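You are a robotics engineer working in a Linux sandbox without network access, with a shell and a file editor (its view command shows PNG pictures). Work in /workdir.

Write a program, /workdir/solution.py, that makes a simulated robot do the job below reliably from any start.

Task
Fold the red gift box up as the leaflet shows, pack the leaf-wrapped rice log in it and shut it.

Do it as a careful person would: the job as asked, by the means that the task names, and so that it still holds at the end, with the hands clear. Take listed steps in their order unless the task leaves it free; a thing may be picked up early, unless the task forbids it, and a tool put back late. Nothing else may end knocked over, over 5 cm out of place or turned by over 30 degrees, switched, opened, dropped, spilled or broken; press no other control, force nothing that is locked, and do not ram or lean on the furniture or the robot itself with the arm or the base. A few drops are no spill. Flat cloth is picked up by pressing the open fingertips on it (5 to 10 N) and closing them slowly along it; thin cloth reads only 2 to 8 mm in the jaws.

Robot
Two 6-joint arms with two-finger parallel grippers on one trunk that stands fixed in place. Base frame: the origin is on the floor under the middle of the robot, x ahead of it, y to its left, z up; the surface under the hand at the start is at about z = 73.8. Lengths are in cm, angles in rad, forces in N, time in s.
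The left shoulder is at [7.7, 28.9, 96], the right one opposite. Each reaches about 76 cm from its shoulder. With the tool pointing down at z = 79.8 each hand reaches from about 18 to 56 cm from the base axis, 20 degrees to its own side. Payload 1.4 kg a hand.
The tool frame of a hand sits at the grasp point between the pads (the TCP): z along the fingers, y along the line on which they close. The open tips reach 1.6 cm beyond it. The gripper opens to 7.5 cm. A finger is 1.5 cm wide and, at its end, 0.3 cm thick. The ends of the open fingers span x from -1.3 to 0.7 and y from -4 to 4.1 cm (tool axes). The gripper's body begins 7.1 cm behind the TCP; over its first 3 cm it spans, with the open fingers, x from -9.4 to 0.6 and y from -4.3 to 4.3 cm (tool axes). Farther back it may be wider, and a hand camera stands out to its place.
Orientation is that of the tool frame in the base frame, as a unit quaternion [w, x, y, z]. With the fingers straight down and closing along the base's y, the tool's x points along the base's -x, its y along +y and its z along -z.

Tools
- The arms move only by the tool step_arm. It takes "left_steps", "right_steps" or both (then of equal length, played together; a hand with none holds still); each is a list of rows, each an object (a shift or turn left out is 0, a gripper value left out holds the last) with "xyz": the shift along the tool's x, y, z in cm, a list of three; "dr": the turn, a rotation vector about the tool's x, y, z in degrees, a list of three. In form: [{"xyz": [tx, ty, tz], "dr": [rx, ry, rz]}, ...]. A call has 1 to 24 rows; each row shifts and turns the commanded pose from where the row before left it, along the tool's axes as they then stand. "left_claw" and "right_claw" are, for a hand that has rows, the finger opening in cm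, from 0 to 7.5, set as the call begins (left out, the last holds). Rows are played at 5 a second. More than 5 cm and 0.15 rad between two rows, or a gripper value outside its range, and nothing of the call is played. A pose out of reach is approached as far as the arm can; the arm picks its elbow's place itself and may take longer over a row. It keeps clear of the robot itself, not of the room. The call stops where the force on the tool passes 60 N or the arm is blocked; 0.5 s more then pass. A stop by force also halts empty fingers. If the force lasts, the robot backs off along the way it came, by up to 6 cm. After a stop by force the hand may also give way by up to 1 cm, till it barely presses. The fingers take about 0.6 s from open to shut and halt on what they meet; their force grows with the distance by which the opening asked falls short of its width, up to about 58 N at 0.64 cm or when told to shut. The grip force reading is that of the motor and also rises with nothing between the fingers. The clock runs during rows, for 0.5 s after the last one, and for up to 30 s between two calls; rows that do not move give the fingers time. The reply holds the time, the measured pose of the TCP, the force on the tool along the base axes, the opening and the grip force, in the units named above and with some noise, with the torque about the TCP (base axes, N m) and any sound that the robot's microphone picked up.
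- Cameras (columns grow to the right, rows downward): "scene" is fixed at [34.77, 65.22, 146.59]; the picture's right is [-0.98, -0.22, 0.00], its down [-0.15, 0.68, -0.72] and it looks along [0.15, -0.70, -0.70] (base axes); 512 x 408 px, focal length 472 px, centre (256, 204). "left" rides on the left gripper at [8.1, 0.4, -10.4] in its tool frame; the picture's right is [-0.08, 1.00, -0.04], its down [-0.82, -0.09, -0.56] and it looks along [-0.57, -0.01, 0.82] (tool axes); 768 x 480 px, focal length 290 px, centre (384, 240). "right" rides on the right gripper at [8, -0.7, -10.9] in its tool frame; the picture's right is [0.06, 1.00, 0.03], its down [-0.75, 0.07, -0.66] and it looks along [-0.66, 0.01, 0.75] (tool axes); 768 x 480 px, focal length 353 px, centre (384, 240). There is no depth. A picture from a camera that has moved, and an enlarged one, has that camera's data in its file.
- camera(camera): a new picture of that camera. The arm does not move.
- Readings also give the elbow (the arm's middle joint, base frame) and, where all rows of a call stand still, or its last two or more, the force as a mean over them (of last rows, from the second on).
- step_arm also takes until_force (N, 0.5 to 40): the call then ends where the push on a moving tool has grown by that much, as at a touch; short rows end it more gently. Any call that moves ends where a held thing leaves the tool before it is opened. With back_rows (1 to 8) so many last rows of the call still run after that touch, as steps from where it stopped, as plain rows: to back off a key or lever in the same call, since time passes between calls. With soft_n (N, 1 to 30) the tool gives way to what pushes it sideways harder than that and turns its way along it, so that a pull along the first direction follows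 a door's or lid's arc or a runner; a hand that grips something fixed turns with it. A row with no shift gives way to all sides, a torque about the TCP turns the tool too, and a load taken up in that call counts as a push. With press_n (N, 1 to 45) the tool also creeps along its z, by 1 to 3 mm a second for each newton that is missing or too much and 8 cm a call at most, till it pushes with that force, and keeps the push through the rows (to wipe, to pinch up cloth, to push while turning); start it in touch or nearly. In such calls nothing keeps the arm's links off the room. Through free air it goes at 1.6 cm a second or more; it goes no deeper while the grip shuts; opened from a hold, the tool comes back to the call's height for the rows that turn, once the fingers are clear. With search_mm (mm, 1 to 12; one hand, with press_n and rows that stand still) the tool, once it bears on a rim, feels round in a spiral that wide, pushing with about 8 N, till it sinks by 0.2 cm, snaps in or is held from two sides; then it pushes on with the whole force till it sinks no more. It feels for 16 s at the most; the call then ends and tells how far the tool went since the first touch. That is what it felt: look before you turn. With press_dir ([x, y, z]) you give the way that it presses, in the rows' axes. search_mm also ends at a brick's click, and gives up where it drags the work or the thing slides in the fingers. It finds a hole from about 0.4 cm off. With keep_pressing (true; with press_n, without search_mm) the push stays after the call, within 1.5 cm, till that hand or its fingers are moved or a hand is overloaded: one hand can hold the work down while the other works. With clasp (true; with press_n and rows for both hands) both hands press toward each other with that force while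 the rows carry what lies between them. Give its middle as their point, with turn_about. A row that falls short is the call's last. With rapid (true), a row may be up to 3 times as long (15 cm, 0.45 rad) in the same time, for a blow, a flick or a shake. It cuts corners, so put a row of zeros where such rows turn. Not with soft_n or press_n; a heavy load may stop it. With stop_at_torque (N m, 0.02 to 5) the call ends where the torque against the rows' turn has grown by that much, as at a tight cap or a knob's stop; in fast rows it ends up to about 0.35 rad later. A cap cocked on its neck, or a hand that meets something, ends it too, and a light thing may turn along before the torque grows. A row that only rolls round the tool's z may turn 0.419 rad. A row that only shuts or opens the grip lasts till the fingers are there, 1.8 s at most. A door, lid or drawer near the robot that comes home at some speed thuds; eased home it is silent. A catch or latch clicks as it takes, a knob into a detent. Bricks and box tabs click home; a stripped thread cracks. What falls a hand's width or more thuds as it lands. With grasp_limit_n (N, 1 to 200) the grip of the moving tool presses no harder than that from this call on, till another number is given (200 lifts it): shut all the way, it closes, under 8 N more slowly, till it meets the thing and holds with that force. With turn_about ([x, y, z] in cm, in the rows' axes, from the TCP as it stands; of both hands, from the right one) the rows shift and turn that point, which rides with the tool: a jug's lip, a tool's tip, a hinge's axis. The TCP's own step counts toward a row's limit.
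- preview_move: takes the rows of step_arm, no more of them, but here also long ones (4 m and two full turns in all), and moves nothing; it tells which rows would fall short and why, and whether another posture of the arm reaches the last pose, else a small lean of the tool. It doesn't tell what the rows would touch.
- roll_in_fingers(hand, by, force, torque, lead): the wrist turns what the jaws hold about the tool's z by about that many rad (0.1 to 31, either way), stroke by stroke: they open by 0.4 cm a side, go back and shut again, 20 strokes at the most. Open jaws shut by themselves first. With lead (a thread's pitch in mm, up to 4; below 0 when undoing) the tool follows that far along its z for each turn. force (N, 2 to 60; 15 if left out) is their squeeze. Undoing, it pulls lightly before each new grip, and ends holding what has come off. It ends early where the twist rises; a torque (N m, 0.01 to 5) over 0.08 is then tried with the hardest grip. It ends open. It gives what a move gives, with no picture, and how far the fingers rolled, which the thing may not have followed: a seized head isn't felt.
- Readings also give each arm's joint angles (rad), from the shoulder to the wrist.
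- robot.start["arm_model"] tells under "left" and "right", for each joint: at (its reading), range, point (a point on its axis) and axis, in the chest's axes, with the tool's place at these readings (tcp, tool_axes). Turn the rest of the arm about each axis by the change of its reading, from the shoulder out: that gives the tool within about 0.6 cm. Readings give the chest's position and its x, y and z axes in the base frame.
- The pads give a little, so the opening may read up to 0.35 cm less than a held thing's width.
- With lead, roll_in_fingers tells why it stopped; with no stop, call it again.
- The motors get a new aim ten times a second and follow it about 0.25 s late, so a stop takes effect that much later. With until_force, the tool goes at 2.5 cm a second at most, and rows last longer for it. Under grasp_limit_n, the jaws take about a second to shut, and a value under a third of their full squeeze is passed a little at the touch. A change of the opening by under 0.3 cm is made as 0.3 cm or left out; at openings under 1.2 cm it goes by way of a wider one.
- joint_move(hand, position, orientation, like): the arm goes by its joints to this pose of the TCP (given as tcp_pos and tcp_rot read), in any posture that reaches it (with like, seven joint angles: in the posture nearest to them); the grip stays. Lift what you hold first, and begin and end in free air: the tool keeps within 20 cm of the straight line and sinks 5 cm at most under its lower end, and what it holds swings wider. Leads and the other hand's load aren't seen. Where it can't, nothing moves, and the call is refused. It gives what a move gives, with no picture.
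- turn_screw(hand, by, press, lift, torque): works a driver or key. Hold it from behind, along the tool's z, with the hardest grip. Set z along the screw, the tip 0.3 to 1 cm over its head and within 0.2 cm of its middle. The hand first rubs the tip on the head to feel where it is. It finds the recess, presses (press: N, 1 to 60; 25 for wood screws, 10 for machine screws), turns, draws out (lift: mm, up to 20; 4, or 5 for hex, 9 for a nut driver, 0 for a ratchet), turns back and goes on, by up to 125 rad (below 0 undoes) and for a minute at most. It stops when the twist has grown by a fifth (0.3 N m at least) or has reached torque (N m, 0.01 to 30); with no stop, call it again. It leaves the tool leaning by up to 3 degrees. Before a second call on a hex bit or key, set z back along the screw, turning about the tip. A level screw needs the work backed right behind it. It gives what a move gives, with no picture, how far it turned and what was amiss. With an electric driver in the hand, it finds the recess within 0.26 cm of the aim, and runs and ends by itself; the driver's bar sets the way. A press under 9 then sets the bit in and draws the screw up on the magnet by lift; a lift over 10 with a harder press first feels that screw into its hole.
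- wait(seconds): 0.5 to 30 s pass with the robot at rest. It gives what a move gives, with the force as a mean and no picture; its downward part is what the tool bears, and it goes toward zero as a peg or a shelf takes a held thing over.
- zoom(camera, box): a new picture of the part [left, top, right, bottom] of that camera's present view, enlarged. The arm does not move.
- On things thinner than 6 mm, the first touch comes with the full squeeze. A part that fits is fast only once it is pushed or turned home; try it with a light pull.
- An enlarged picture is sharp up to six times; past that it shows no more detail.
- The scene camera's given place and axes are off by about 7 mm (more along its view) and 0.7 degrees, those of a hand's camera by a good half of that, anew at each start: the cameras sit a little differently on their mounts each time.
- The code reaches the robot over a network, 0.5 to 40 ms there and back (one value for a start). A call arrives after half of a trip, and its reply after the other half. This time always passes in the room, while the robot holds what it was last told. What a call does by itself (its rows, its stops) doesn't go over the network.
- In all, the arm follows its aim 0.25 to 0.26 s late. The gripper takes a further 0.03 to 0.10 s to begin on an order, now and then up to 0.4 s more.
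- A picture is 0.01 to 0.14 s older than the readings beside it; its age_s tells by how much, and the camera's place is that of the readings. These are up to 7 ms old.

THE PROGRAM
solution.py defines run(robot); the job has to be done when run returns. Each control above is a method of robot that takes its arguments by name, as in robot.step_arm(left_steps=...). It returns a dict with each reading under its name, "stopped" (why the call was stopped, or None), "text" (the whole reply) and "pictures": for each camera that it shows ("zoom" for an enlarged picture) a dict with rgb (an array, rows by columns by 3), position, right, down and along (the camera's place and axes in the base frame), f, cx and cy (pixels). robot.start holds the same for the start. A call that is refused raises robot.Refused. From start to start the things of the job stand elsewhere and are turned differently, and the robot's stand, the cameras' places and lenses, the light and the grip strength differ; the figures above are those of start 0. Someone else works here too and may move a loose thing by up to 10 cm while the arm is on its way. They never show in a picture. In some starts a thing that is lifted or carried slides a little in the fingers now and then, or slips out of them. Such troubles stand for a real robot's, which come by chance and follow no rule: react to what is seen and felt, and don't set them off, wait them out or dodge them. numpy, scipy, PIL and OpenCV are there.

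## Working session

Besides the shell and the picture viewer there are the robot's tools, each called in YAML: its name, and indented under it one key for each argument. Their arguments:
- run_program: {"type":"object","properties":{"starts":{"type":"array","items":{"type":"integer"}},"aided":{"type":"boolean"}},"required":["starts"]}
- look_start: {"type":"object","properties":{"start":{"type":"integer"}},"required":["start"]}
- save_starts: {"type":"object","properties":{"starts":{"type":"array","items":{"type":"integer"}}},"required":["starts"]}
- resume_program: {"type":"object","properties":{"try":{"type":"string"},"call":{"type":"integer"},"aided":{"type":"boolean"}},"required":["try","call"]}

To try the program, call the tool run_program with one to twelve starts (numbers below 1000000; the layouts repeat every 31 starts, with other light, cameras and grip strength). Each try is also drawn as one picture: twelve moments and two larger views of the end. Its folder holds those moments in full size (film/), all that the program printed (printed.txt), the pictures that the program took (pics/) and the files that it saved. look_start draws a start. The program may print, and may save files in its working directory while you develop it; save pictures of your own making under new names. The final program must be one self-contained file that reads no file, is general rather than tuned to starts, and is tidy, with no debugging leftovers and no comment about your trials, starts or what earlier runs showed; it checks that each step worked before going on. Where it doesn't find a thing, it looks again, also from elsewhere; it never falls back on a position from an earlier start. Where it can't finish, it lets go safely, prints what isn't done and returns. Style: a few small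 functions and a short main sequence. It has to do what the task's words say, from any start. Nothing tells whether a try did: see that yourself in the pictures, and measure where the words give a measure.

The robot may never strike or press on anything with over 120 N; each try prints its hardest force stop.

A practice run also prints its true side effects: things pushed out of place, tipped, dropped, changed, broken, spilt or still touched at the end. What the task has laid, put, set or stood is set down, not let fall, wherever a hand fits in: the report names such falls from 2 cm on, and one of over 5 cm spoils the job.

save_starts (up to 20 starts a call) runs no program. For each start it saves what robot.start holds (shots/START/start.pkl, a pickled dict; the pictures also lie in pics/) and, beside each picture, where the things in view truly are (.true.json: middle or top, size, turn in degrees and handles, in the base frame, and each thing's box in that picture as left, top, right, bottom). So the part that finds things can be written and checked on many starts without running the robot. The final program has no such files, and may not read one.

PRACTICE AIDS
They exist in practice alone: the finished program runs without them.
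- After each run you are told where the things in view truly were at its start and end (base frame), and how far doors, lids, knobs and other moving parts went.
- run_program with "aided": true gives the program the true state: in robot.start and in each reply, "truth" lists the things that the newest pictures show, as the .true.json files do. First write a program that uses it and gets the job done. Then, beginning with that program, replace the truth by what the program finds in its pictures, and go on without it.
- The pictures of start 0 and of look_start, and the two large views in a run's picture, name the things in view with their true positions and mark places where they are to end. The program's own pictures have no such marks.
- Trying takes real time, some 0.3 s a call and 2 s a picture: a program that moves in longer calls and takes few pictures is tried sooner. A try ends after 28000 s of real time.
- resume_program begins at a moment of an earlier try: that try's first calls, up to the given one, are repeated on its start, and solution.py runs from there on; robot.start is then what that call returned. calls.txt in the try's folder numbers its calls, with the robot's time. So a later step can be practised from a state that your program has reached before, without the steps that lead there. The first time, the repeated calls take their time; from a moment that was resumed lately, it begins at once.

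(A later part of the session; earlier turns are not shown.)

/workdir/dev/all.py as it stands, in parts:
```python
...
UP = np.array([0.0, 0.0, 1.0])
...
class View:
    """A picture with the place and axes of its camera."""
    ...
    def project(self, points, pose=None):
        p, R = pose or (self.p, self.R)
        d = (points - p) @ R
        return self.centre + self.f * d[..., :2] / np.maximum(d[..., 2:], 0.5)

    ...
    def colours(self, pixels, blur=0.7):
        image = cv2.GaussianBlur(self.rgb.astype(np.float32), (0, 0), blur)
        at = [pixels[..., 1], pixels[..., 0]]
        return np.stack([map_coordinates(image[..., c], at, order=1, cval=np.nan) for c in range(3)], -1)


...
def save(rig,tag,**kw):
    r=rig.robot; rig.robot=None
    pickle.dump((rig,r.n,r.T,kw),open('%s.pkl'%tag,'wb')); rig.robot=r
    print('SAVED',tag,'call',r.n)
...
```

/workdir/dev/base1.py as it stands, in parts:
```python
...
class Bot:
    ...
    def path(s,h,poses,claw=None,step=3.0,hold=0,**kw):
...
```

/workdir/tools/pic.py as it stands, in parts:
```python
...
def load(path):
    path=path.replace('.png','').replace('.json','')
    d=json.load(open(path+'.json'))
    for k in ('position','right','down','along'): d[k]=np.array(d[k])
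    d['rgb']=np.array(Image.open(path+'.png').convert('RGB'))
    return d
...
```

```bash
cd /workdir && ls && ls runs && cat mk.sh && wc dev/*.py
```

```text
__pycache__
dev
mk.sh
pics
runs
shots
solution.py
start0
tools
003_start4
004_start0
005_start21
006_start0
006_start17
006_start25
007_start0
008_start0
009_start0
010_start0
011_start0
012_start0
013_start0
014_start0
#!/bin/bash
# usage: mk.sh < experiment main
cd /workdir; cat dev/[a-z]_*.py dev/dbg.py > dev/all.py; cat dev/all.py - > solution.py; python3 -m py_compile solution.py
  242  1172 10188 dev/a_core.py
  463  2498 21400 dev/all.py
  181  1139  8864 dev/b_flat.py
   29    87  1499 dev/base0.py
   71   219  3638 dev/base1.py
   40   187  2348 dev/dbg.py
   48   122  2768 dev/flat.py
 1074  5424 50705 total
```

```bash
cd /workdir && cat dev/a_core.py
```

```text
import itertools

import cv2
import numpy as np
from scipy.ndimage import map_coordinates
from scipy.optimize import least_squares
from scipy.spatial.transform import Rotation

TABLE_GUESS = 73.8
UP = np.array([0.0, 0.0, 1.0])
TIP = np.array([0.0, 0.0, 1.6])
JOINTS = [0, 1, 3, 4, 5, 6]
SAG = np.radians([0, 0.08, 0.06, 0.6, 0.7, 0.3])


class Trouble(Exception):
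    """A step did not work."""


# ---------------------------------------------------------------- geometry

def vec(*parts):
    return np.array(parts, float)


def unit(v):
    v = np.asarray(v, float)
    return v / (np.linalg.norm(v, axis=-1, keepdims=True) + 1e-12)


def rot(v):
    return cv2.Rodrigues(np.asarray(v, float))[0]


def rotvec(R):
    return Rotation.from_matrix(R).as_rotvec()


def heading(deg):
    return vec(np.cos(np.radians(deg)), np.sin(np.radians(deg)), 0)


def attitude(camera, lean=0.0, toward=0.0):
    """Tool axes: fingers down with the camera side at heading `camera`, then
    swung by `lean` so that they point toward heading `toward` (degrees)."""
    x = heading(camera)
    return rot(np.cross(-UP, heading(toward)) * np.radians(lean)) @ np.c_[x, np.cross(-UP, x), -UP]


class View:
    """A picture with the place and axes of its camera."""

    def __init__(self, picture):
        self.rgb = picture["rgb"]
        self.f = picture["f"]
        self.centre = vec(picture["cx"], picture["cy"]) - 0.5
        self.p = np.array(picture["position"], float)
        self.R = Rotation.from_matrix(np.c_[picture["right"], picture["down"], picture["along"]]).as_matrix()

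    def project(self, points, pose=None):
        p, R = pose or (self.p, self.R)
        d = (points - p) @ R
        return self.centre + self.f * d[..., :2] / np.maximum(d[..., 2:], 0.5)

    def ray(self, pixel):
        d = (np.asarray(pixel, float) - self.centre) / self.f
        return np.concatenate([d, np.ones(d.shape[:-1] + (1,))], -1) @ self.R.T

    def colours(self, pixels, blur=0.7):
        image = cv2.GaussianBlur(self.rgb.astype(np.float32), (0, 0), blur)
        at = [pixels[..., 1], pixels[..., 0]]
        return np.stack([map_coordinates(image[..., c], at, order=1, cval=np.nan) for c in range(3)], -1)


# -------------------------------------------------------------------- arms

class Arm:
    """One arm. `chain` is what the motors read; `tip` is where the fingertips
    truly are, in a frame that has the table top at z = 0."""

    def __init__(self, start, name):
        model, chest = start["arm_model"][name], np.array(start["chest position"])
        self.name, self.side = name, 1 if name == "left" else -1
        self.zero = np.array(model["at"])[JOINTS]
        self.limits = np.array(model["range"])[JOINTS]
        self.points = np.array(model["point"])[JOINTS] + chest
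        self.axes = unit(np.array(model["axis"])[JOINTS])
        self.tool = np.array(model["tcp"]) + chest, Rotation.from_matrix(np.array(model["tool_axes"]).T).as_matrix()
        eye = View(start["pictures"][name])
        self.mount = self.tool[1].T @ (eye.p - self.tool[0]), self.tool[1].T @ eye.R
        self.errors = np.zeros(15)
        self.sightings = []
        self.q = self.aim = self.zero

    def chain(self, q):
        R, t, points, axes = np.eye(3), np.zeros(3), [], []
        for axis, point, turn in zip(self.axes, self.points, q - self.zero):
            points.append(R @ point + t)
            axes.append(R @ axis)
            R = R @ rot(axis * turn)
            t = points[-1] - R @ point
        return R @ self.tool[0] + t, R @ self.tool[1], np.array(points), np.array(axes)

    def inverse(self, p, R, q):
        weight = vec(1, 1, 1, 20, 20, 20)
        for _ in range(60):
            at, axes_now, points, axes = self.chain(q)
            miss = np.r_[p - at, cv2.Rodrigues(R @ axes_now.T)[0].ravel()] * weight
            if np.linalg.norm(miss) < 0.003:
                break
            J = np.c_[np.cross(axes, at - points), axes].T * weight[:, None]
            step = np.linalg.solve(J.T @ J + np.eye(6), J.T @ miss)
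            q = np.clip(q + step / max(1, abs(step).max() / 0.4), *self.limits.T)
        return q, np.linalg.norm(miss)

    def sag(self, q):
        p, R, points, axes = self.chain(q)
        places = np.array([points[0], points[1:3].mean(0), points[2:4].mean(0), 0.2 * points[3] + 0.8 * points[4],
                           points[5] - 3.5 * R[:, 2], p + R @ [-4, 0, -9]])
        weights = vec(0, 14.4, 9.6, 4.6, 3.9, 6.9)
        levers = np.array([weights[j:] @ (places[j:] - points[j]) for j in range(6)]) / 100
        return SAG * (axes * np.cross(levers, -UP)).sum(1)

    def tip(self, q=None, errors=None, sag=None):
        q = self.q if q is None else q
        errors = self.errors if errors is None else errors
        p, R = self.chain(q + errors[:6] + (self.sag(q) if sag is None else sag))[:2]
        return p + errors[6:9] - TABLE_GUESS * UP + R @ TIP, R

    def eye_in_tool(self, errors):
        return self.mount[0] + errors[9:12] - TIP, rot(errors[12:]) @ self.mount[1]

    def eye(self, q, errors=None, sag=None):
        errors = self.errors if errors is None else errors
        (p, R), (at, axes) = self.tip(q, errors, sag), self.eye_in_tool(errors)
        return p + R @ at, R @ axes

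    def reach(self, p, R, seed=None, margin=0.02):
        """Motor angles that put the fingertips at a pose, or None."""
        seed = self.zero if seed is None else seed
        limits, self.limits = self.limits, self.limits + self.errors[:6, None]
        q, miss = self.inverse(p - R @ TIP + TABLE_GUESS * UP - self.errors[6:9], R, seed + self.errors[:6])
        self.limits = limits
        q = q - self.errors[:6]
        q = q - self.sag(q)
        inside = min((q - limits[:, 0]).min(), (limits[:, 1] - q).min())
        return q if miss < 0.05 and inside > margin and q[2] > 0.45 else None


class Rig:
    """Both arms and the cameras."""

    def __init__(self, robot):
        self.robot = robot
        self.arms = self.left, self.right = [Arm(robot.start, name) for name in ("left", "right")]
        self.scene = View(robot.start["pictures"]["scene"])
        self.scene.p = self.scene.p - TABLE_GUESS * UP
        self.note(robot.start)

    def note(self, reply):
        self.reply = reply
        for arm in self.arms:
            w, x, y, z = reply[arm.name + "_tcp_rot"]
            arm.q = arm.inverse(np.array(reply[arm.name + "_tcp_pos"]), Rotation.from_quat([x, y, z, w]).as_matrix(),
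                                np.array(reply[arm.name + "_joint angles"])[JOINTS])[0]
            arm.force = np.array(reply[arm.name + "_contact_force"])
            arm.opening = reply[arm.name + "_grip_width"]

    def play(self, tracks, claws=None, **options):
        """Run each arm through its list of motor angles, one row each."""
        count = max(len(track) for track in tracks.values())
        for first in range(0, count, 24):
            call = dict(options)
            for arm, track in tracks.items():
                rows = call[arm.name + "_steps"] = []
                for i in range(first, min(first + 24, count)):
                    p, R = arm.chain(arm.aim)[:2]
                    arm.aim = track[min(i, len(track) - 1)]
                    to, axes = arm.chain(arm.aim)[:2]
                    rows.append({"xyz": (R.T @ (to - p)).tolist(), "dr": np.degrees(rotvec(R.T @ axes)).tolist()})
                if (claws or {}).get(arm) is not None:
                    call[arm.name + "_claw"] = float(claws[arm])
            self.note(self.robot.step_arm(**call))
            if self.reply["stopped"]:
                for arm in tracks:
                    arm.aim = arm.q
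                return False
        return True

    def track(self, arm, poses, pace=2.5):
        """Motor angles along straight lines through fingertip poses."""
        q, track = arm.aim, []
        p, R = arm.tip(q)
        for to, axes in poses:
            axes = R if axes is None else axes
            turn = rotvec(axes @ R.T)
            count = int(max(np.linalg.norm(to - p) / pace, np.linalg.norm(turn) / 0.13)) + 1
            for share in np.arange(1, count + 1) / count:
                q = arm.reach(p + (to - p) * share, rot(turn * share) @ R, q, margin=0.0)
                if q is None:
                    raise Trouble(f"the {arm.name} hand cannot reach {np.round(to, 1)}")
                track.append(q)
            p, R = to, axes
        return track

    def swing(self, arm, q):
        """Motor angles along the straight way of the joints."""
        count = 1
        while True:
            track = np.linspace(arm.aim, q, count + 1)
            poses = [arm.chain(step)[:2] for step in track]
            size = max(max(np.linalg.norm(a[0] - b[0]) / 4.0, np.linalg.norm(rotvec(a[1].T @ b[1])) / 0.14)
                       for a, b in zip(poses, poses[1:]))
            if size <= 1:
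                return list(track[1:])
            count = int(count * size) + 1

    def move(self, arm, poses, pace=2.5, claw=None, rest=0, **options):
        track = self.track(arm, poses, pace)
        return self.play({arm: track + track[-1:] * rest}, {arm: claw}, **options)

    def grip(self, arm, claw, rows=1, **options):
        return self.play({arm: [arm.aim] * rows}, {arm: claw}, **options)

    def look(self, arm):
        view = View(self.robot.camera(camera=arm.name)["pictures"][arm.name])
        R = view.R @ arm.mount[1].T
        view.q = arm.inverse(view.p - R @ arm.mount[0], R, arm.q)[0]
        view.p, view.R = arm.eye(view.q)
        return view

    def overview(self, points=None):
        """The scene camera's picture, enlarged round the given points."""
        if points is None:
            view = View(self.robot.camera(camera="scene")["pictures"]["scene"])
        else:
            pixels, size = self.scene.project(points), self.scene.rgb.shape[1::-1]
            box = np.r_[np.clip(pixels.min(0) - 8, 0, np.subtract(size, 40)), np.clip(pixels.max(0) + 8, 40, size)]
            view = View(self.robot.zoom(camera="scene", box=[int(b) for b in box])["pictures"]["zoom"])
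        view.p, view.R = self.scene.p, self.scene.R
        return view
```

```bash
cd /workdir && cat dev/b_flat.py dev/dbg.py; cat tools/show.sh tools/mont.py tools/pic.py
```

```text
# ---------------------------------------------------------- the flat blank

# Half of the blank's outline (cm): u runs from the front wall to the lid, v to the left.
OUTLINE = [(-9.7, 0), (-10.0, 0.75), (-10.78, 1.1), (-10.78, 8.85), (-10.66, 8.85), (-10.5, 11.05), (-9.05, 13.52),
           (-5.7, 13.52), (-5.2, 13.52), (-5.2, 14.78), (-4.9, 14.78), (-4.6, 20.8), (4.6, 20.8), (4.9, 14.78),
           (5.2, 14.78), (5.2, 13.52), (5.7, 13.52), (9.05, 13.52), (10.5, 11.05), (10.6, 9.9), (11.0, 9.6),
           (11.5, 9.9), (12.1, 10.7), (12.9, 11.5), (13.95, 12.3), (15.25, 13.13), (18.6, 13.13), (20.35, 8.27),
           (20.76, 8.27), (20.76, 7.85), (23.75, 7.85), (24.6, 7.68), (25.3, 7.2), (25.8, 6.5), (25.98, 5.65),
           (25.98, 0)]
CARD = 0.2


def redness(colours):
    return (colours[..., 0] - colours[..., 1]) / (colours[..., 0] + colours[..., 1] + 20)


def laid(place, points):
    """Points of the blank's frame on the table; place is x, y and the lid's heading (rad)."""
    return np.asarray(points, float) @ rot(UP * place[2]).T + [place[0], place[1], 0]


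def outline_samples():
    """Points along the blank's outline, with the outward direction at each."""
    points, normals = [], []
    for a, b in zip(np.array(OUTLINE), np.array(OUTLINE[1:])):
        count, (du, dv) = int(np.linalg.norm(b - a) / 0.6), unit(b - a)
        for i, side in itertools.product(range(count), (1, -1)):
            u, v = a + (b - a) * (i + 0.5) / count
            points.append((u, side * v, 0))
            normals.append((-dv, side * du, 0))
    return np.array(points), np.array(normals)


def table_map(view, height=0.0, cell=0.5):
    """The picture spread over the table, with the place of each cell."""
    x, y = np.meshgrid(np.arange(-5, 100, cell), np.arange(-55, 70, cell), indexing="ij")
    cells = np.stack([x, y, np.full_like(x, height)], -1)
    return view.colours(view.project(cells)), cells


def search_blank(view):
    """Place of the flat blank that best matches the picture, and how well (0 to 1)."""
    colours, cells = table_map(view)
    red = np.nan_to_num(redness(colours))
    coloured = np.nan_to_num(np.ptp(colours, axis=-1) / (colours.max(-1) + 10)) > 0.17
    near = coloured & (abs(cells[..., 0] - 50) < 20) & (abs(cells[..., 1] - 5) < 45)
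    if near.sum() < 200:
        return np.zeros(3), 0.0
    table, card = np.percentile(red[near], [25, 93])
    evidence = (np.clip((red - 0.4 * table - 0.6 * card) * 5 / (card - table + 1e-3), -1, 1) * coloured).astype(np.float32)
    corners = np.array([(u, v, 0) for u, v in OUTLINE] + [(u, -v, 0) for u, v in OUTLINE[::-1]])
    best = np.zeros(3), 0.0
    for turn in np.radians(np.arange(0, 360, 3)):
        shape = np.zeros((121, 121), np.uint8)
        cv2.fillPoly(shape, [np.round(laid((0, 0, turn), corners)[:, 1::-1] * 2 + 60).astype(np.int32)], 1)
        pattern = 2.0 * shape - cv2.dilate(shape, np.ones((9, 9), np.uint8))
        _, score, _, (j, i) = cv2.minMaxLoc(cv2.matchTemplate(evidence, pattern.astype(np.float32), cv2.TM_CCORR))
        if score / abs(pattern).sum() > best[1]:
            best = vec(*cells[i + 60, j + 60, :2], turn), score / abs(pattern).sum()
    return best


def trace_outline(view, place, pose_of, spread, ranges):
    """Fit the unknowns of `pose_of` (a camera pose) to the blank's edges in a picture.
    Returns them and the edges that agree: points, their pixels and the normals there."""
    points, outward = outline_samples()
    points, outward = laid(place, points), outward @ rot(UP * place[2]).T
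    points[:, 2] = np.where(((view.p - points) * outward).sum(1) > 0, 0.02, CARD - 0.02)
    x = np.zeros(len(spread))
    for span in ranges:
        pose = pose_of(x)
        pixels = view.project(points, pose)
        normals = unit(view.project(points + 0.1 * np.cross(UP, outward), pose) - pixels)[:, ::-1] * [-1, 1]
        steps = np.arange(-span - 3, span + 3.1, 0.5)
        colours = view.colours(pixels[:, None] + normals[:, None] * steps[:, None])
        red = redness(colours)
        drop = np.nan_to_num(red[:, 4:-8] - red[:, 8:-4]) * (red[:, :-12] > 0.22)
        drop *= colours[:, 12:, 0] > 0.45 * colours[:, :-12, 0]
        seen = drop.max(1) > 0.05
        found = (pixels + normals * steps[6:-6][drop.argmax(1), None])[seen]

        def misses(x):
            return np.r_[((view.project(points[seen], pose_of(x)) - found) * normals[seen]).sum(1), x / spread]

        x = least_squares(misses, x, loss="cauchy", f_scale=max(0.7, span / 6), x_scale=spread, max_nfev=20).x
    good = abs(misses(x)[:len(found)]) < 1.2
    return x, (points[seen][good], found[good], normals[seen][good])


def refine_blank(view, place, ranges=(8, 5, 3)):
    """The blank's place by its edges, and the number of edge points that agree."""
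    centre = vec(place[0], place[1], 0)

    def pose_of(x):
        back = rot(-UP * x[2])
        return centre + back @ (view.p - centre - [x[0], x[1], 0]), back @ view.R

    x, edges = trace_outline(view, place, pose_of, vec(3, 3, 0.1), ranges)
    return place + x, len(edges[0])


def sight(view, place, ranges):
    """A camera's true pose by the flat blank at a known place, and the edges that gave it."""
    def pose_of(x):
        return view.p + x[:3], rot(x[3:]) @ view.R

    x, edges = trace_outline(view, place, pose_of, vec(1.5, 1.5, 1.5, 0.08, 0.08, 0.08), ranges)
    return pose_of(x), edges


# ------------------------------------------------------------- calibration

ERROR_SPREAD = np.r_[[0.04] * 6, [2.0] * 3, [0.7] * 3, [0.006] * 3]


def find_fingertips(arm, view):
    """Corners of the two fingertips in the tool's frame, with their pixels, where they show against the card."""
    found = []
    for side in (-1, 1):
        corner = vec(0.6, side * (arm.opening / 2 + 0.12), 0)
        u, v = np.round(view.project(corner, arm.eye_in_tool(arm.errors))).astype(int) - 40
        patch = view.rgb[v:v + 80, u:u + 80].astype(np.float32)
        vivid = cv2.resize(patch[..., 0] - patch[..., 1], None, fx=4, fy=4, interpolation=cv2.INTER_CUBIC)
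        if redness(patch[:4]).min() < 0.2:
            continue
        _, labels, stats, _ = cv2.connectedComponentsWithStats((vivid < 0.52 * np.median(vivid[:16])).astype(np.uint8))
        if len(stats) > 1:
            rows, columns = np.nonzero(labels == 1 + stats[1:, cv2.CC_STAT_AREA].argmax())
            top = columns[rows <= rows.min() + 6]
            if rows.min() > 16 and rows.max() == 319 and np.ptp(top) < 48:
                found.append((corner, vec(u + top.mean() / 4 - 0.375, v + rows.min() / 4 - 0.25)))
    return found


def solve_errors(arm):
    """Joint offsets, the arm's stand and the camera's seat, from all its sightings of the blank."""
    def misses(errors):
        parts = [errors / ERROR_SPREAD]
        for view, sag, (points, pixels, normals), tips in arm.sightings:
            parts.append(((view.project(points, arm.eye(view.q, errors, sag)) - pixels) * normals).sum(1) / 3)
            parts += [(view.project(corner, arm.eye_in_tool(errors)) - pixel) * 1.5 for corner, pixel in tips]
        return np.concatenate(parts)

    fit = least_squares(misses, arm.errors, loss="soft_l1", x_scale=ERROR_SPREAD, max_nfev=25)
    arm.errors = fit.x
    return 3 * np.median(abs(fit.fun))


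def viewpoints(arm, place, count):
    """Postures, as different as can be, from which the hand's camera sees the blank."""
    target, found = laid(place, (4, 0, 0)), []
    for camera, lean, toward in itertools.product(range(0, 360, 30), (12, 35), range(0, 360, 60)):
        R = attitude(camera, lean, toward)
        along = R @ [-0.52, 0, 0.85]
        p = target - 30 * along - R @ arm.eye_in_tool(arm.errors)[0]
        if along[2] < -0.65 and p[2] > 9.5 and p[0] < 54:
            q = arm.reach(p, R, margin=0.12)
            if q is not None and 0.8 < q[2] < 2.5:
                found.append(q)
    chosen = sorted(found, key=lambda q: np.linalg.norm(q - arm.q))[:1]
    while len(chosen) < min(count, len(found)):
        chosen.append(max(found, key=lambda q: min(np.linalg.norm((q - c) * [1, 1, 1, 1, 1.5, 0.5]) for c in chosen)))
    return sorted(chosen, key=lambda q: q[5])


def calibrate(rig, arm, place, count):
    for q in viewpoints(arm, place, count):
        rig.play({arm: rig.swing(arm, q) + [q] * 3}, {arm: 7.5})
        view = rig.look(arm)
        _, edges = sight(view, place, (50, 35, 25, 16, 10, 6, 4, 3))
        if len(edges[0]) > 60:
            arm.sightings.append((view, arm.sag(view.q), edges, find_fingertips(arm, view)))
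            miss = solve_errors(arm)
            print(arm.name, len(edges[0]), len(arm.sightings[-1][3]), round(miss, 2), end="; ")
    print("\n", np.degrees(arm.errors[:6]), arm.errors[6:12])


def park(rig, *arms):
    rig.play({arm: rig.swing(arm, vec(-0.1, 0.1, 1.65, 1.05, 1.57, 0)) for arm in arms})


import pickle, os, time, copy
np.set_printoptions(precision=2, suppress=True, linewidth=220)
SHORT={'front wall':'F','back wall':'B','lid':'lid','tuck flap':'tuck','left front ear':'eFL','right front ear':'eFR','left back ear':'eBL','right back ear':'eBR','left outer wall':'oL','left wall top':'tL','left inner wall':'iL','right outer wall':'oR','right wall top':'tR','right inner wall':'iR','left lid wing':'wL','right lid wing':'wR'}
class Spy:
    def __init__(s,robot,n=0):
        s.r=robot; s.start=robot.start; s.Refused=robot.Refused; s.T={}; s.n=n; s.take(robot.start)
    def take(s,r):
        s.fresh={t['name'] for t in r.get('truth') or []}
        for t in r.get('truth') or []: s.T[t['name']]=t
    def __getattr__(s,k):
        def f(**a):
            r=getattr(s.r,k)(**a); s.n+=1; s.take(r)
            if k in('step_arm','wait'):
                extra=[l for l in r['text'].split('\n') if not l.startswith(('time:','left_','right_','chest','left joints allow','right joints allow'))]
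                if extra or r['stopped']: print('   !! call',s.n,r['stopped'],extra)
            return r
        return f
    def state(s):
        b=s.T.get('red gift box')
        if not b: return ''
        return 'box %s %d t%d '%(b['centre'],(b['yaw']+90+180)%360-180,b['tilt'])+' '.join('%s=%d%s'%(v,round(s.T['red gift box '+k]['now']),'' if 'red gift box '+k in s.fresh else '?') for k,v in SHORT.items() if 'red gift box '+k in s.T and abs(s.T['red gift box '+k]['now'])>=0.5)
def say(rig,tag,arm=None):
    s=rig.robot
    print('#%d %s'%(s.n,tag),*(['tip',arm.tip()[0],'aim',arm.tip(arm.aim)[0],'F',arm.force.round(0)] if arm else []),s.state())
import sys, types
_m=sys.modules['_sol']=types.ModuleType('_sol')
for _n,_c in list(globals().items()):
    if isinstance(_c,type) and _c.__module__==__name__: _c.__module__='_sol'; setattr(_m,_n,_c)
def save(rig,tag,**kw):
    r=rig.robot; rig.robot=None
    pickle.dump((rig,r.n,r.T,kw),open('%s.pkl'%tag,'wb')); rig.robot=r
    print('SAVED',tag,'call',r.n)
def restore(robot,path):
    rig,n,T,kw=pickle.load(open('/workdir/runs/'+path+'.pkl','rb'))
    if robot is not None:
        rig.robot=Spy(robot,n); T.update(rig.robot.T); rig.robot.T=T
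    return rig,kw
def peek(rig,p,r=8):
    return rig.overview(np.array(p)+np.array(list(itertools.product((-r,r),(-r,r),(0,r*0.7)))))
#!/bin/bash
# show.sh cols scale n1 n2 ...  (indices from the end if negative) of latest run's pics
d=${D:-$(ls -dt /workdir/runs/*/ | head -1)}
python3 - "$d" "$@" <<'P'
import sys,glob,subprocess
d,cols,scale,*idx=sys.argv[1:]
f=sorted(glob.glob(d+'/pics/*.png')); f=[x for x in f if '/000_' not in x]
sel=[]
for i in idx:
    if ':' in i: sel+=f[slice(*[int(a) if a else None for a in i.split(':')])]
    else: sel.append(f[int(i)])
print(len(f),[s.split('/')[-1][:-4] for s in sel])
subprocess.run(['python3','/workdir/tools/mont.py','/tmp/m.png',cols,scale]+sel)
P
import sys
from PIL import Image
# usage: mont.py out cols scale files...
out,cols,scale=sys.argv[1],int(sys.argv[2]),float(sys.argv[3])
ims=[Image.open(f).convert('RGB') for f in sys.argv[4:]]
W=max(i.width for i in ims);H=max(i.height for i in ims)
rows=(len(ims)+cols-1)//cols
im=Image.new('RGB',(W*cols,H*rows))
for k,i in enumerate(ims): im.paste(i,((k%cols)*W,(k//cols)*H))
if scale!=1: im=im.resize((int(im.width*scale),int(im.height*scale)),Image.LANCZOS)
im.save(out)
import json,numpy as np,cv2
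from PIL import Image
def load(path):
    path=path.replace('.png','').replace('.json','')
    d=json.load(open(path+'.json'))
    for k in ('position','right','down','along'): d[k]=np.array(d[k])
    d['rgb']=np.array(Image.open(path+'.png').convert('RGB'))
    return d
def proj(c,P):
    d=np.asarray(P)-c['position']; z=d@c['along']
    return np.stack([c['cx']+c['f']*(d@c['right'])/z-0.5,c['cy']+c['f']*(d@c['down'])/z-0.5],-1)
```

```bash
cd /workdir && python3 - <<'E'
import json,glob,pickle
for n in [0,31,62,93,21,52,83,7,38,69,1000,5000,77777]:
    f=glob.glob(f'shots/{n}/pics/*scene*.true.json')
    if not f: print(n,'none'); continue
    d=json.load(open(f[0]))
    L=d if isinstance(d,list) else d.get('things',d)
    T={t['name']:t for t in L}
    b=T.get('red gift box'); l=[t for k,t in T.items() if 'log' in k]
    print(n,n%31,b and (b['centre'],b['size'],b['yaw']), l and (l[0]['centre'],l[0]['size'],l[0].get('yaw')))
print(list(T))
for k,t in T.items():
    print(t)
E
```

```text
0 0 ([42.1, 5.6, 73.9], [18.1, 10.2, 0.2], -86.0) ([56.2, -11.8, 76.0], [4.6, 12.5, 4.4], -72.0)
31 0 ([42.1, 5.6, 73.9], [18.1, 10.2, 0.2], -86.0) ([56.2, -11.8, 76.0], [4.6, 12.5, 4.4], -72.0)
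62 0 ([42.1, 5.6, 73.9], [18.1, 10.2, 0.2], -86.0) ([56.2, -11.8, 76.0], [4.6, 12.5, 4.4], -72.0)
93 0 ([42.1, 5.6, 73.9], [18.1, 10.2, 0.2], -86.0) ([56.2, -11.8, 76.0], [4.6, 12.5, 4.4], -72.0)
21 21 ([48.1, 6.6, 74.0], [18.1, 10.2, 0.2], -89.0) ([69.9, -12.1, 76.1], [4.6, 12.5, 4.4], -17.0)
52 21 ([48.1, 6.7, 74.0], [18.1, 10.2, 0.2], -89.0) ([70.0, -12.0, 76.1], [4.6, 12.5, 4.4], -17.0)
83 21 ([48.1, 6.7, 74.0], [18.1, 10.2, 0.2], -89.0) ([70.0, -12.0, 76.1], [4.6, 12.5, 4.4], -17.0)
7 7 ([57.2, 23.4, 75.1], [18.1, 10.2, 0.2], 79.0) ([67.1, -1.6, 77.2], [4.6, 12.5, 4.4], 101.0)
38 7 ([57.2, 23.4, 75.1], [18.1, 10.2, 0.2], 79.0) ([67.1, -1.6, 77.2], [4.6, 12.5, 4.4], 101.0)
69 7 ([57.2, 23.4, 75.1], [18.1, 10.2, 0.2], 79.0) ([67.1, -1.6, 77.2], [4.6, 12.5, 4.4], 101.0)
1000 8 ([33.5, 9.3, 74.0], [18.1, 10.2, 0.2], -85.0) ([54.9, -6.5, 76.1], [4.6, 12.5, 4.4], -104.0)
5000 9 ([34.0, 15.9, 75.0], [18.1, 10.2, 0.2], -149.0) ([39.8, -15.7, 77.1], [4.6, 12.5, 4.4], 148.0)
77777 29 ([42.2, -1.0, 73.3], [18.1, 10.2, 0.2], 4.0) ([72.3, -10.6, 75.4], [4.6, 12.5, 4.4], -101.0)
['red gift box', 'leaf-wrapped rice log', 'red gift box inside', 'red gift box left lid wing', 'red gift box left back ear', 'red gift box lid', 'red gift box back wall', 'red gift box left outer wall', 'red gift box left wall top', 'red gift box left inner wall', 'red gift box tuck flap', 'red gift box left front ear', 'red gift box front wall', 'red gift box right lid wing', 'red gift box right back ear', 'red gift box right outer wall']
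{'name': 'red gift box', 'centre': [42.2, -1.0, 73.3], 'size': [18.1, 10.2, 0.2], 'yaw': 4.0, 'tilt': 0, 'foot_top_z': [73.2, 73.4], 'box': [228, 214, 273, 282]}
{'name': 'leaf-wrapped rice log', 'centre': [72.3, -10.6, 75.4], 'size': [4.6, 12.5, 4.4], 'yaw': -101.0, 'tilt': 0, 'foot_top_z': [73.2, 77.6], 'box': [291, 136, 318, 177]}
{'name': 'red gift box inside', 'top': [42.2, -0.6, 73.4], 'size': [14.2, 7.6], 'yaw': 4.0}
{'name': 'red gift box left lid wing', 'centre': [30.9, 14.2, 73.3], 'handles': [[28.8, 15.1, 73.3]], 'moves': 'turns', 'axis': [-0.06, 1.0, 0.0], 'pivot': [33.0, 14.2, 73.3], 'now': -0.0, 'shut_open': [90.0, 0.0], 'box': [177, 268, 202, 285]}
{'name': 'red gift box left back ear', 'centre': [30.7, 6.1, 73.3], 'handles': [[29.0, 5.6, 73.3]], 'moves': 'turns', 'axis': [-0.06, 1.0, 0.0], 'pivot': [32.9, 6.4, 73.3], 'now': -0.0, 'shut_open': [90.0, 0.0], 'box': [208, 273, 227, 292]}
{'name': 'red gift box lid', 'centre': [41.2, 14.8, 73.3], 'moves': 'turns', 'axis': [1.0, 0.06, 0.0], 'pivot': [41.5, 9.8, 73.3], 'now': -0.0, 'shut_open': [90.0, 0.0], 'box': [199, 222, 218, 269]}
{'name': 'red gift box back wall', 'centre': [41.7, 7.0, 73.3], 'moves': 'turns', 'axis': [1.0, 0.06, 0.0], 'pivot': [41.9, 4.1, 73.3], 'now': 0.0, 'shut_open': [90.0, 0.0], 'box': [212, 212, 239, 275]}
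{'name': 'red gift box left outer wall', 'centre': [30.3, -1.7, 73.3], 'moves': 'turns', 'axis': [-0.06, 1.0, 0.0], 'pivot': [33.1, -1.6, 73.3], 'now': 0.0, 'shut_open': [90.0, 0.0], 'box': [224, 276, 264, 303]}
{'name': 'red gift box left wall top', 'centre': [27.2, -1.9, 73.3], 'moves': 'turns', 'axis': [-0.06, 1.0, 0.0], 'pivot': [27.5, -1.9, 73.3], 'now': -0.0, 'shut_open': [90.0, 0.0], 'box': [225, 297, 260, 305]}
{'name': 'red gift box left inner wall', 'centre': [24.2, -2.1, 73.3], 'handles': [[22.2, -2.2, 73.3]], 'moves': 'turns', 'axis': [-0.06, 1.0, 0.0], 'pivot': [27.0, -1.9, 73.3], 'now': -0.0, 'shut_open': [90.0, 0.0], 'box': [222, 299, 259, 325]}
{'name': 'red gift box tuck flap', 'centre': [40.7, 22.3, 73.3], 'handles': [[40.6, 24.0, 73.3]], 'moves': 'turns', 'axis': [1.0, 0.06, 0.0], 'pivot': [40.9, 19.7, 73.3], 'now': 0.0, 'shut_open': [90.0, 0.0], 'box': [167, 209, 183, 218]}
{'name': 'red gift box left front ear', 'centre': [31.7, -9.4, 73.3], 'handles': [[30.0, -9.2, 73.3]], 'moves': 'turns', 'axis': [-0.06, 1.0, 0.0], 'pivot': [33.9, -9.5, 73.3], 'now': -0.0, 'shut_open': [90.0, 0.0], 'box': [262, 281, 281, 300]}
{'name': 'red gift box front wall', 'centre': [42.7, -8.9, 73.3], 'moves': 'turns', 'axis': [-1.0, -0.06, 0.0], 'pivot': [42.5, -6.1, 73.3], 'now': -0.0, 'shut_open': [90.0, 0.0], 'box': [264, 220, 292, 284]}
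{'name': 'red gift box right lid wing', 'centre': [51.6, 15.5, 73.3], 'handles': [[53.5, 16.7, 73.3]], 'moves': 'turns', 'axis': [0.06, -1.0, 0.0], 'pivot': [49.5, 15.2, 73.3], 'now': -0.0, 'shut_open': [90.0, 0.0], 'box': [192, 194, 219, 212]}
{'name': 'red gift box right back ear', 'centre': [52.8, 7.5, 73.3], 'handles': [[54.5, 7.2, 73.3]], 'moves': 'turns', 'axis': [0.06, -1.0, 0.0], 'pivot': [50.5, 7.6, 73.3], 'now': -0.0, 'shut_open': [90.0, 0.0], 'box': [220, 198, 240, 215]}
{'name': 'red gift box right outer wall', 'centre': [54.1, -0.2, 73.3], 'moves': 'turns', 'axis': [0.06, -1.0, 0.0], 'pivot': [51.3, -0.4, 73.3], 'now': 0.0, 'shut_open': [90.0, 0.0], 'box': [239, 196, 276, 219]}
```

View /workdir/start0/pics/000_scene.png

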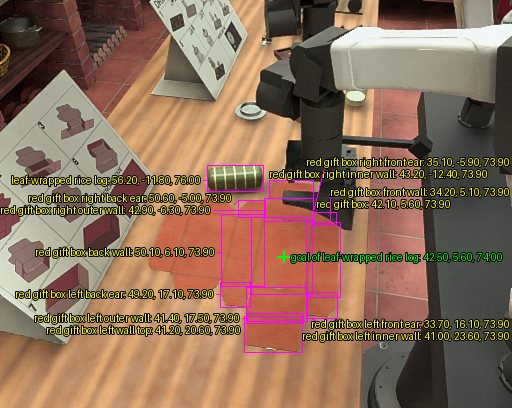

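```bash
cd /workdir && cat > /tmp/lay.py <<'E'
import sys; sys.path.insert(0,'dev')
from all import *
import json,glob
from PIL import Image
tiles=[]
for n in range(31):
    st=pickle.load(open(f'shots/{n}/start.pkl','rb'))
    T={}
    for f in glob.glob(f'shots/{n}/pics/*.true.json'):
        for t in json.load(open(f)): T[t['name']]=t
    b=T['red gift box']; l=T['leaf-wrapped rice log']
    v=View(st['pictures']['scene']); v.p=v.p-UP*(b['centre'][2]-0.1)
    x,y=np.meshgrid(np.arange(100,0,-0.5),np.arange(60,-50,-0.5),indexing='ij')
    c=np.nan_to_num(v.colours(v.project(np.stack([x,y,0*x],-1)))).astype(np.uint8).copy()
    for s in(30,-30): cv2.circle(c,(int((60-s)*2),int((100-6)*2)),104,(255,255,0),1)
    cv2.putText(c,str(n),(2,14),0,0.5,(0,255,255),2)
    tiles.append(c)
    print(n,b['centre'][:2],(b['yaw']+90+180)%360-180,l['centre'][:2],l['yaw'],end=' | ')
tiles+= [tiles[0]*0]*(35-31)
Image.fromarray(np.vstack([np.hstack(tiles[i:i+7]) for i in range(0,35,7)])).save('/tmp/m.png')
E
python3 /tmp/lay.py
```

```text
Traceback (most recent call last):
  File "/tmp/lay.py", line 10, in <module>
    for t in json.load(open(f)): T[t['name']]=t
                                   ~^^^^^^^^
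TypeError: string indices must be integers, not 'str'
```

View /tmp/m.png

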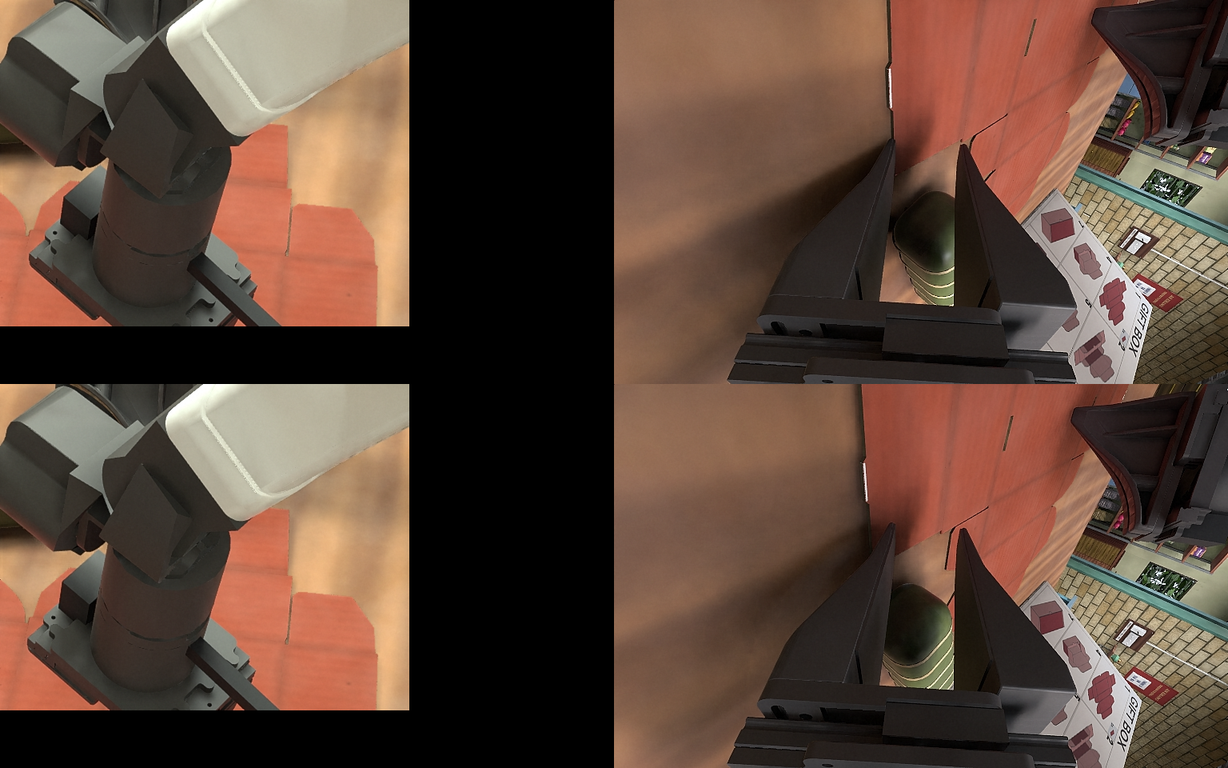

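```bash
cd /workdir && sed -i "s/for t in json.load(open(f)):/for t in json.load(open(f))['things']:/" /tmp/lay.py && python3 /tmp/lay.py
```

```text
0 [42.1, 5.6] 4.0 [56.2, -11.8] -72.0 | 1 [48.5, 17.8] 19.0 [56.4, -15.0] -105.0 | 2 [48.2, 11.6] 7.0 [67.4, -9.9] -75.0 | 3 [43.4, 20.1] 115.0 [52.4, -5.6] 123.0 | 4 [42.9, 16.5] -57.0 [48.1, -14.3] 30.0 | 5 [43.8, 6.5] -5.0 [69.2, -15.1] 52.0 | 6 [39.5, 6.3] -25.0 [57.0, -15.2] -130.0 | 7 [57.2, 23.4] 169.0 [67.1, -1.6] 101.0 | 8 [33.5, 9.3] 5.0 [54.9, -6.5] -104.0 | 9 [34.0, 15.9] -59.0 [39.8, -15.7] 148.0 | 10 [43.4, 14.4] 33.0 [57.0, -20.9] 19.0 | 11 [40.0, 15.8] -2.0 [51.9, -12.9] -5.0 | 12 [45.3, 14.3] 73.0 [67.2, -3.7] 162.0 | 13 [49.3, 11.5] 84.0 [55.3, -7.7] 57.0 | 14 [49.0, 2.4] 118.0 [53.5, -17.8] -115.0 | 15 [54.5, 19.5] 134.0 [66.4, -16.8] 93.0 | 16 [38.5, 12.0] 97.0 [51.7, -5.2] 40.0 | 17 [36.3, 6.3] -5.0 [46.0, -20.4] 148.0 | 18 [51.4, -1.0] 120.0 [54.4, -21.0] -126.0 | 19 [46.8, 1.7] 46.0 [58.4, -22.4] -39.0 | 20 [42.4, 15.8] -29.0 [57.2, -12.5] -154.0 | 21 [48.1, 6.6] 1.0 [69.9, -12.1] -17.0 | 22 [51.3, 6.0] -143.0 [68.3, -17.3] -110.0 | 23 [53.6, 9.0] 109.0 [56.5, -16.2] 44.0 | 24 [46.8, 22.2] 42.0 [56.7, -19.7] -175.0 | 25 [40.6, 5.2] -13.0 [63.2, -14.6] 40.0 | 26 [43.8, 4.2] 131.0 [53.8, -23.6] 16.0 | 27 [55.3, 8.5] -149.0 [67.9, -16.1] 73.0 | 28 [48.3, 23.0] 72.0 [39.6, -4.3] 89.0 | 29 [42.2, -1.0] 94.0 [72.3, -10.6] -101.0 | 30 [41.6, 17.1] 86.0 [53.1, -7.7] 142.0 | 
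```

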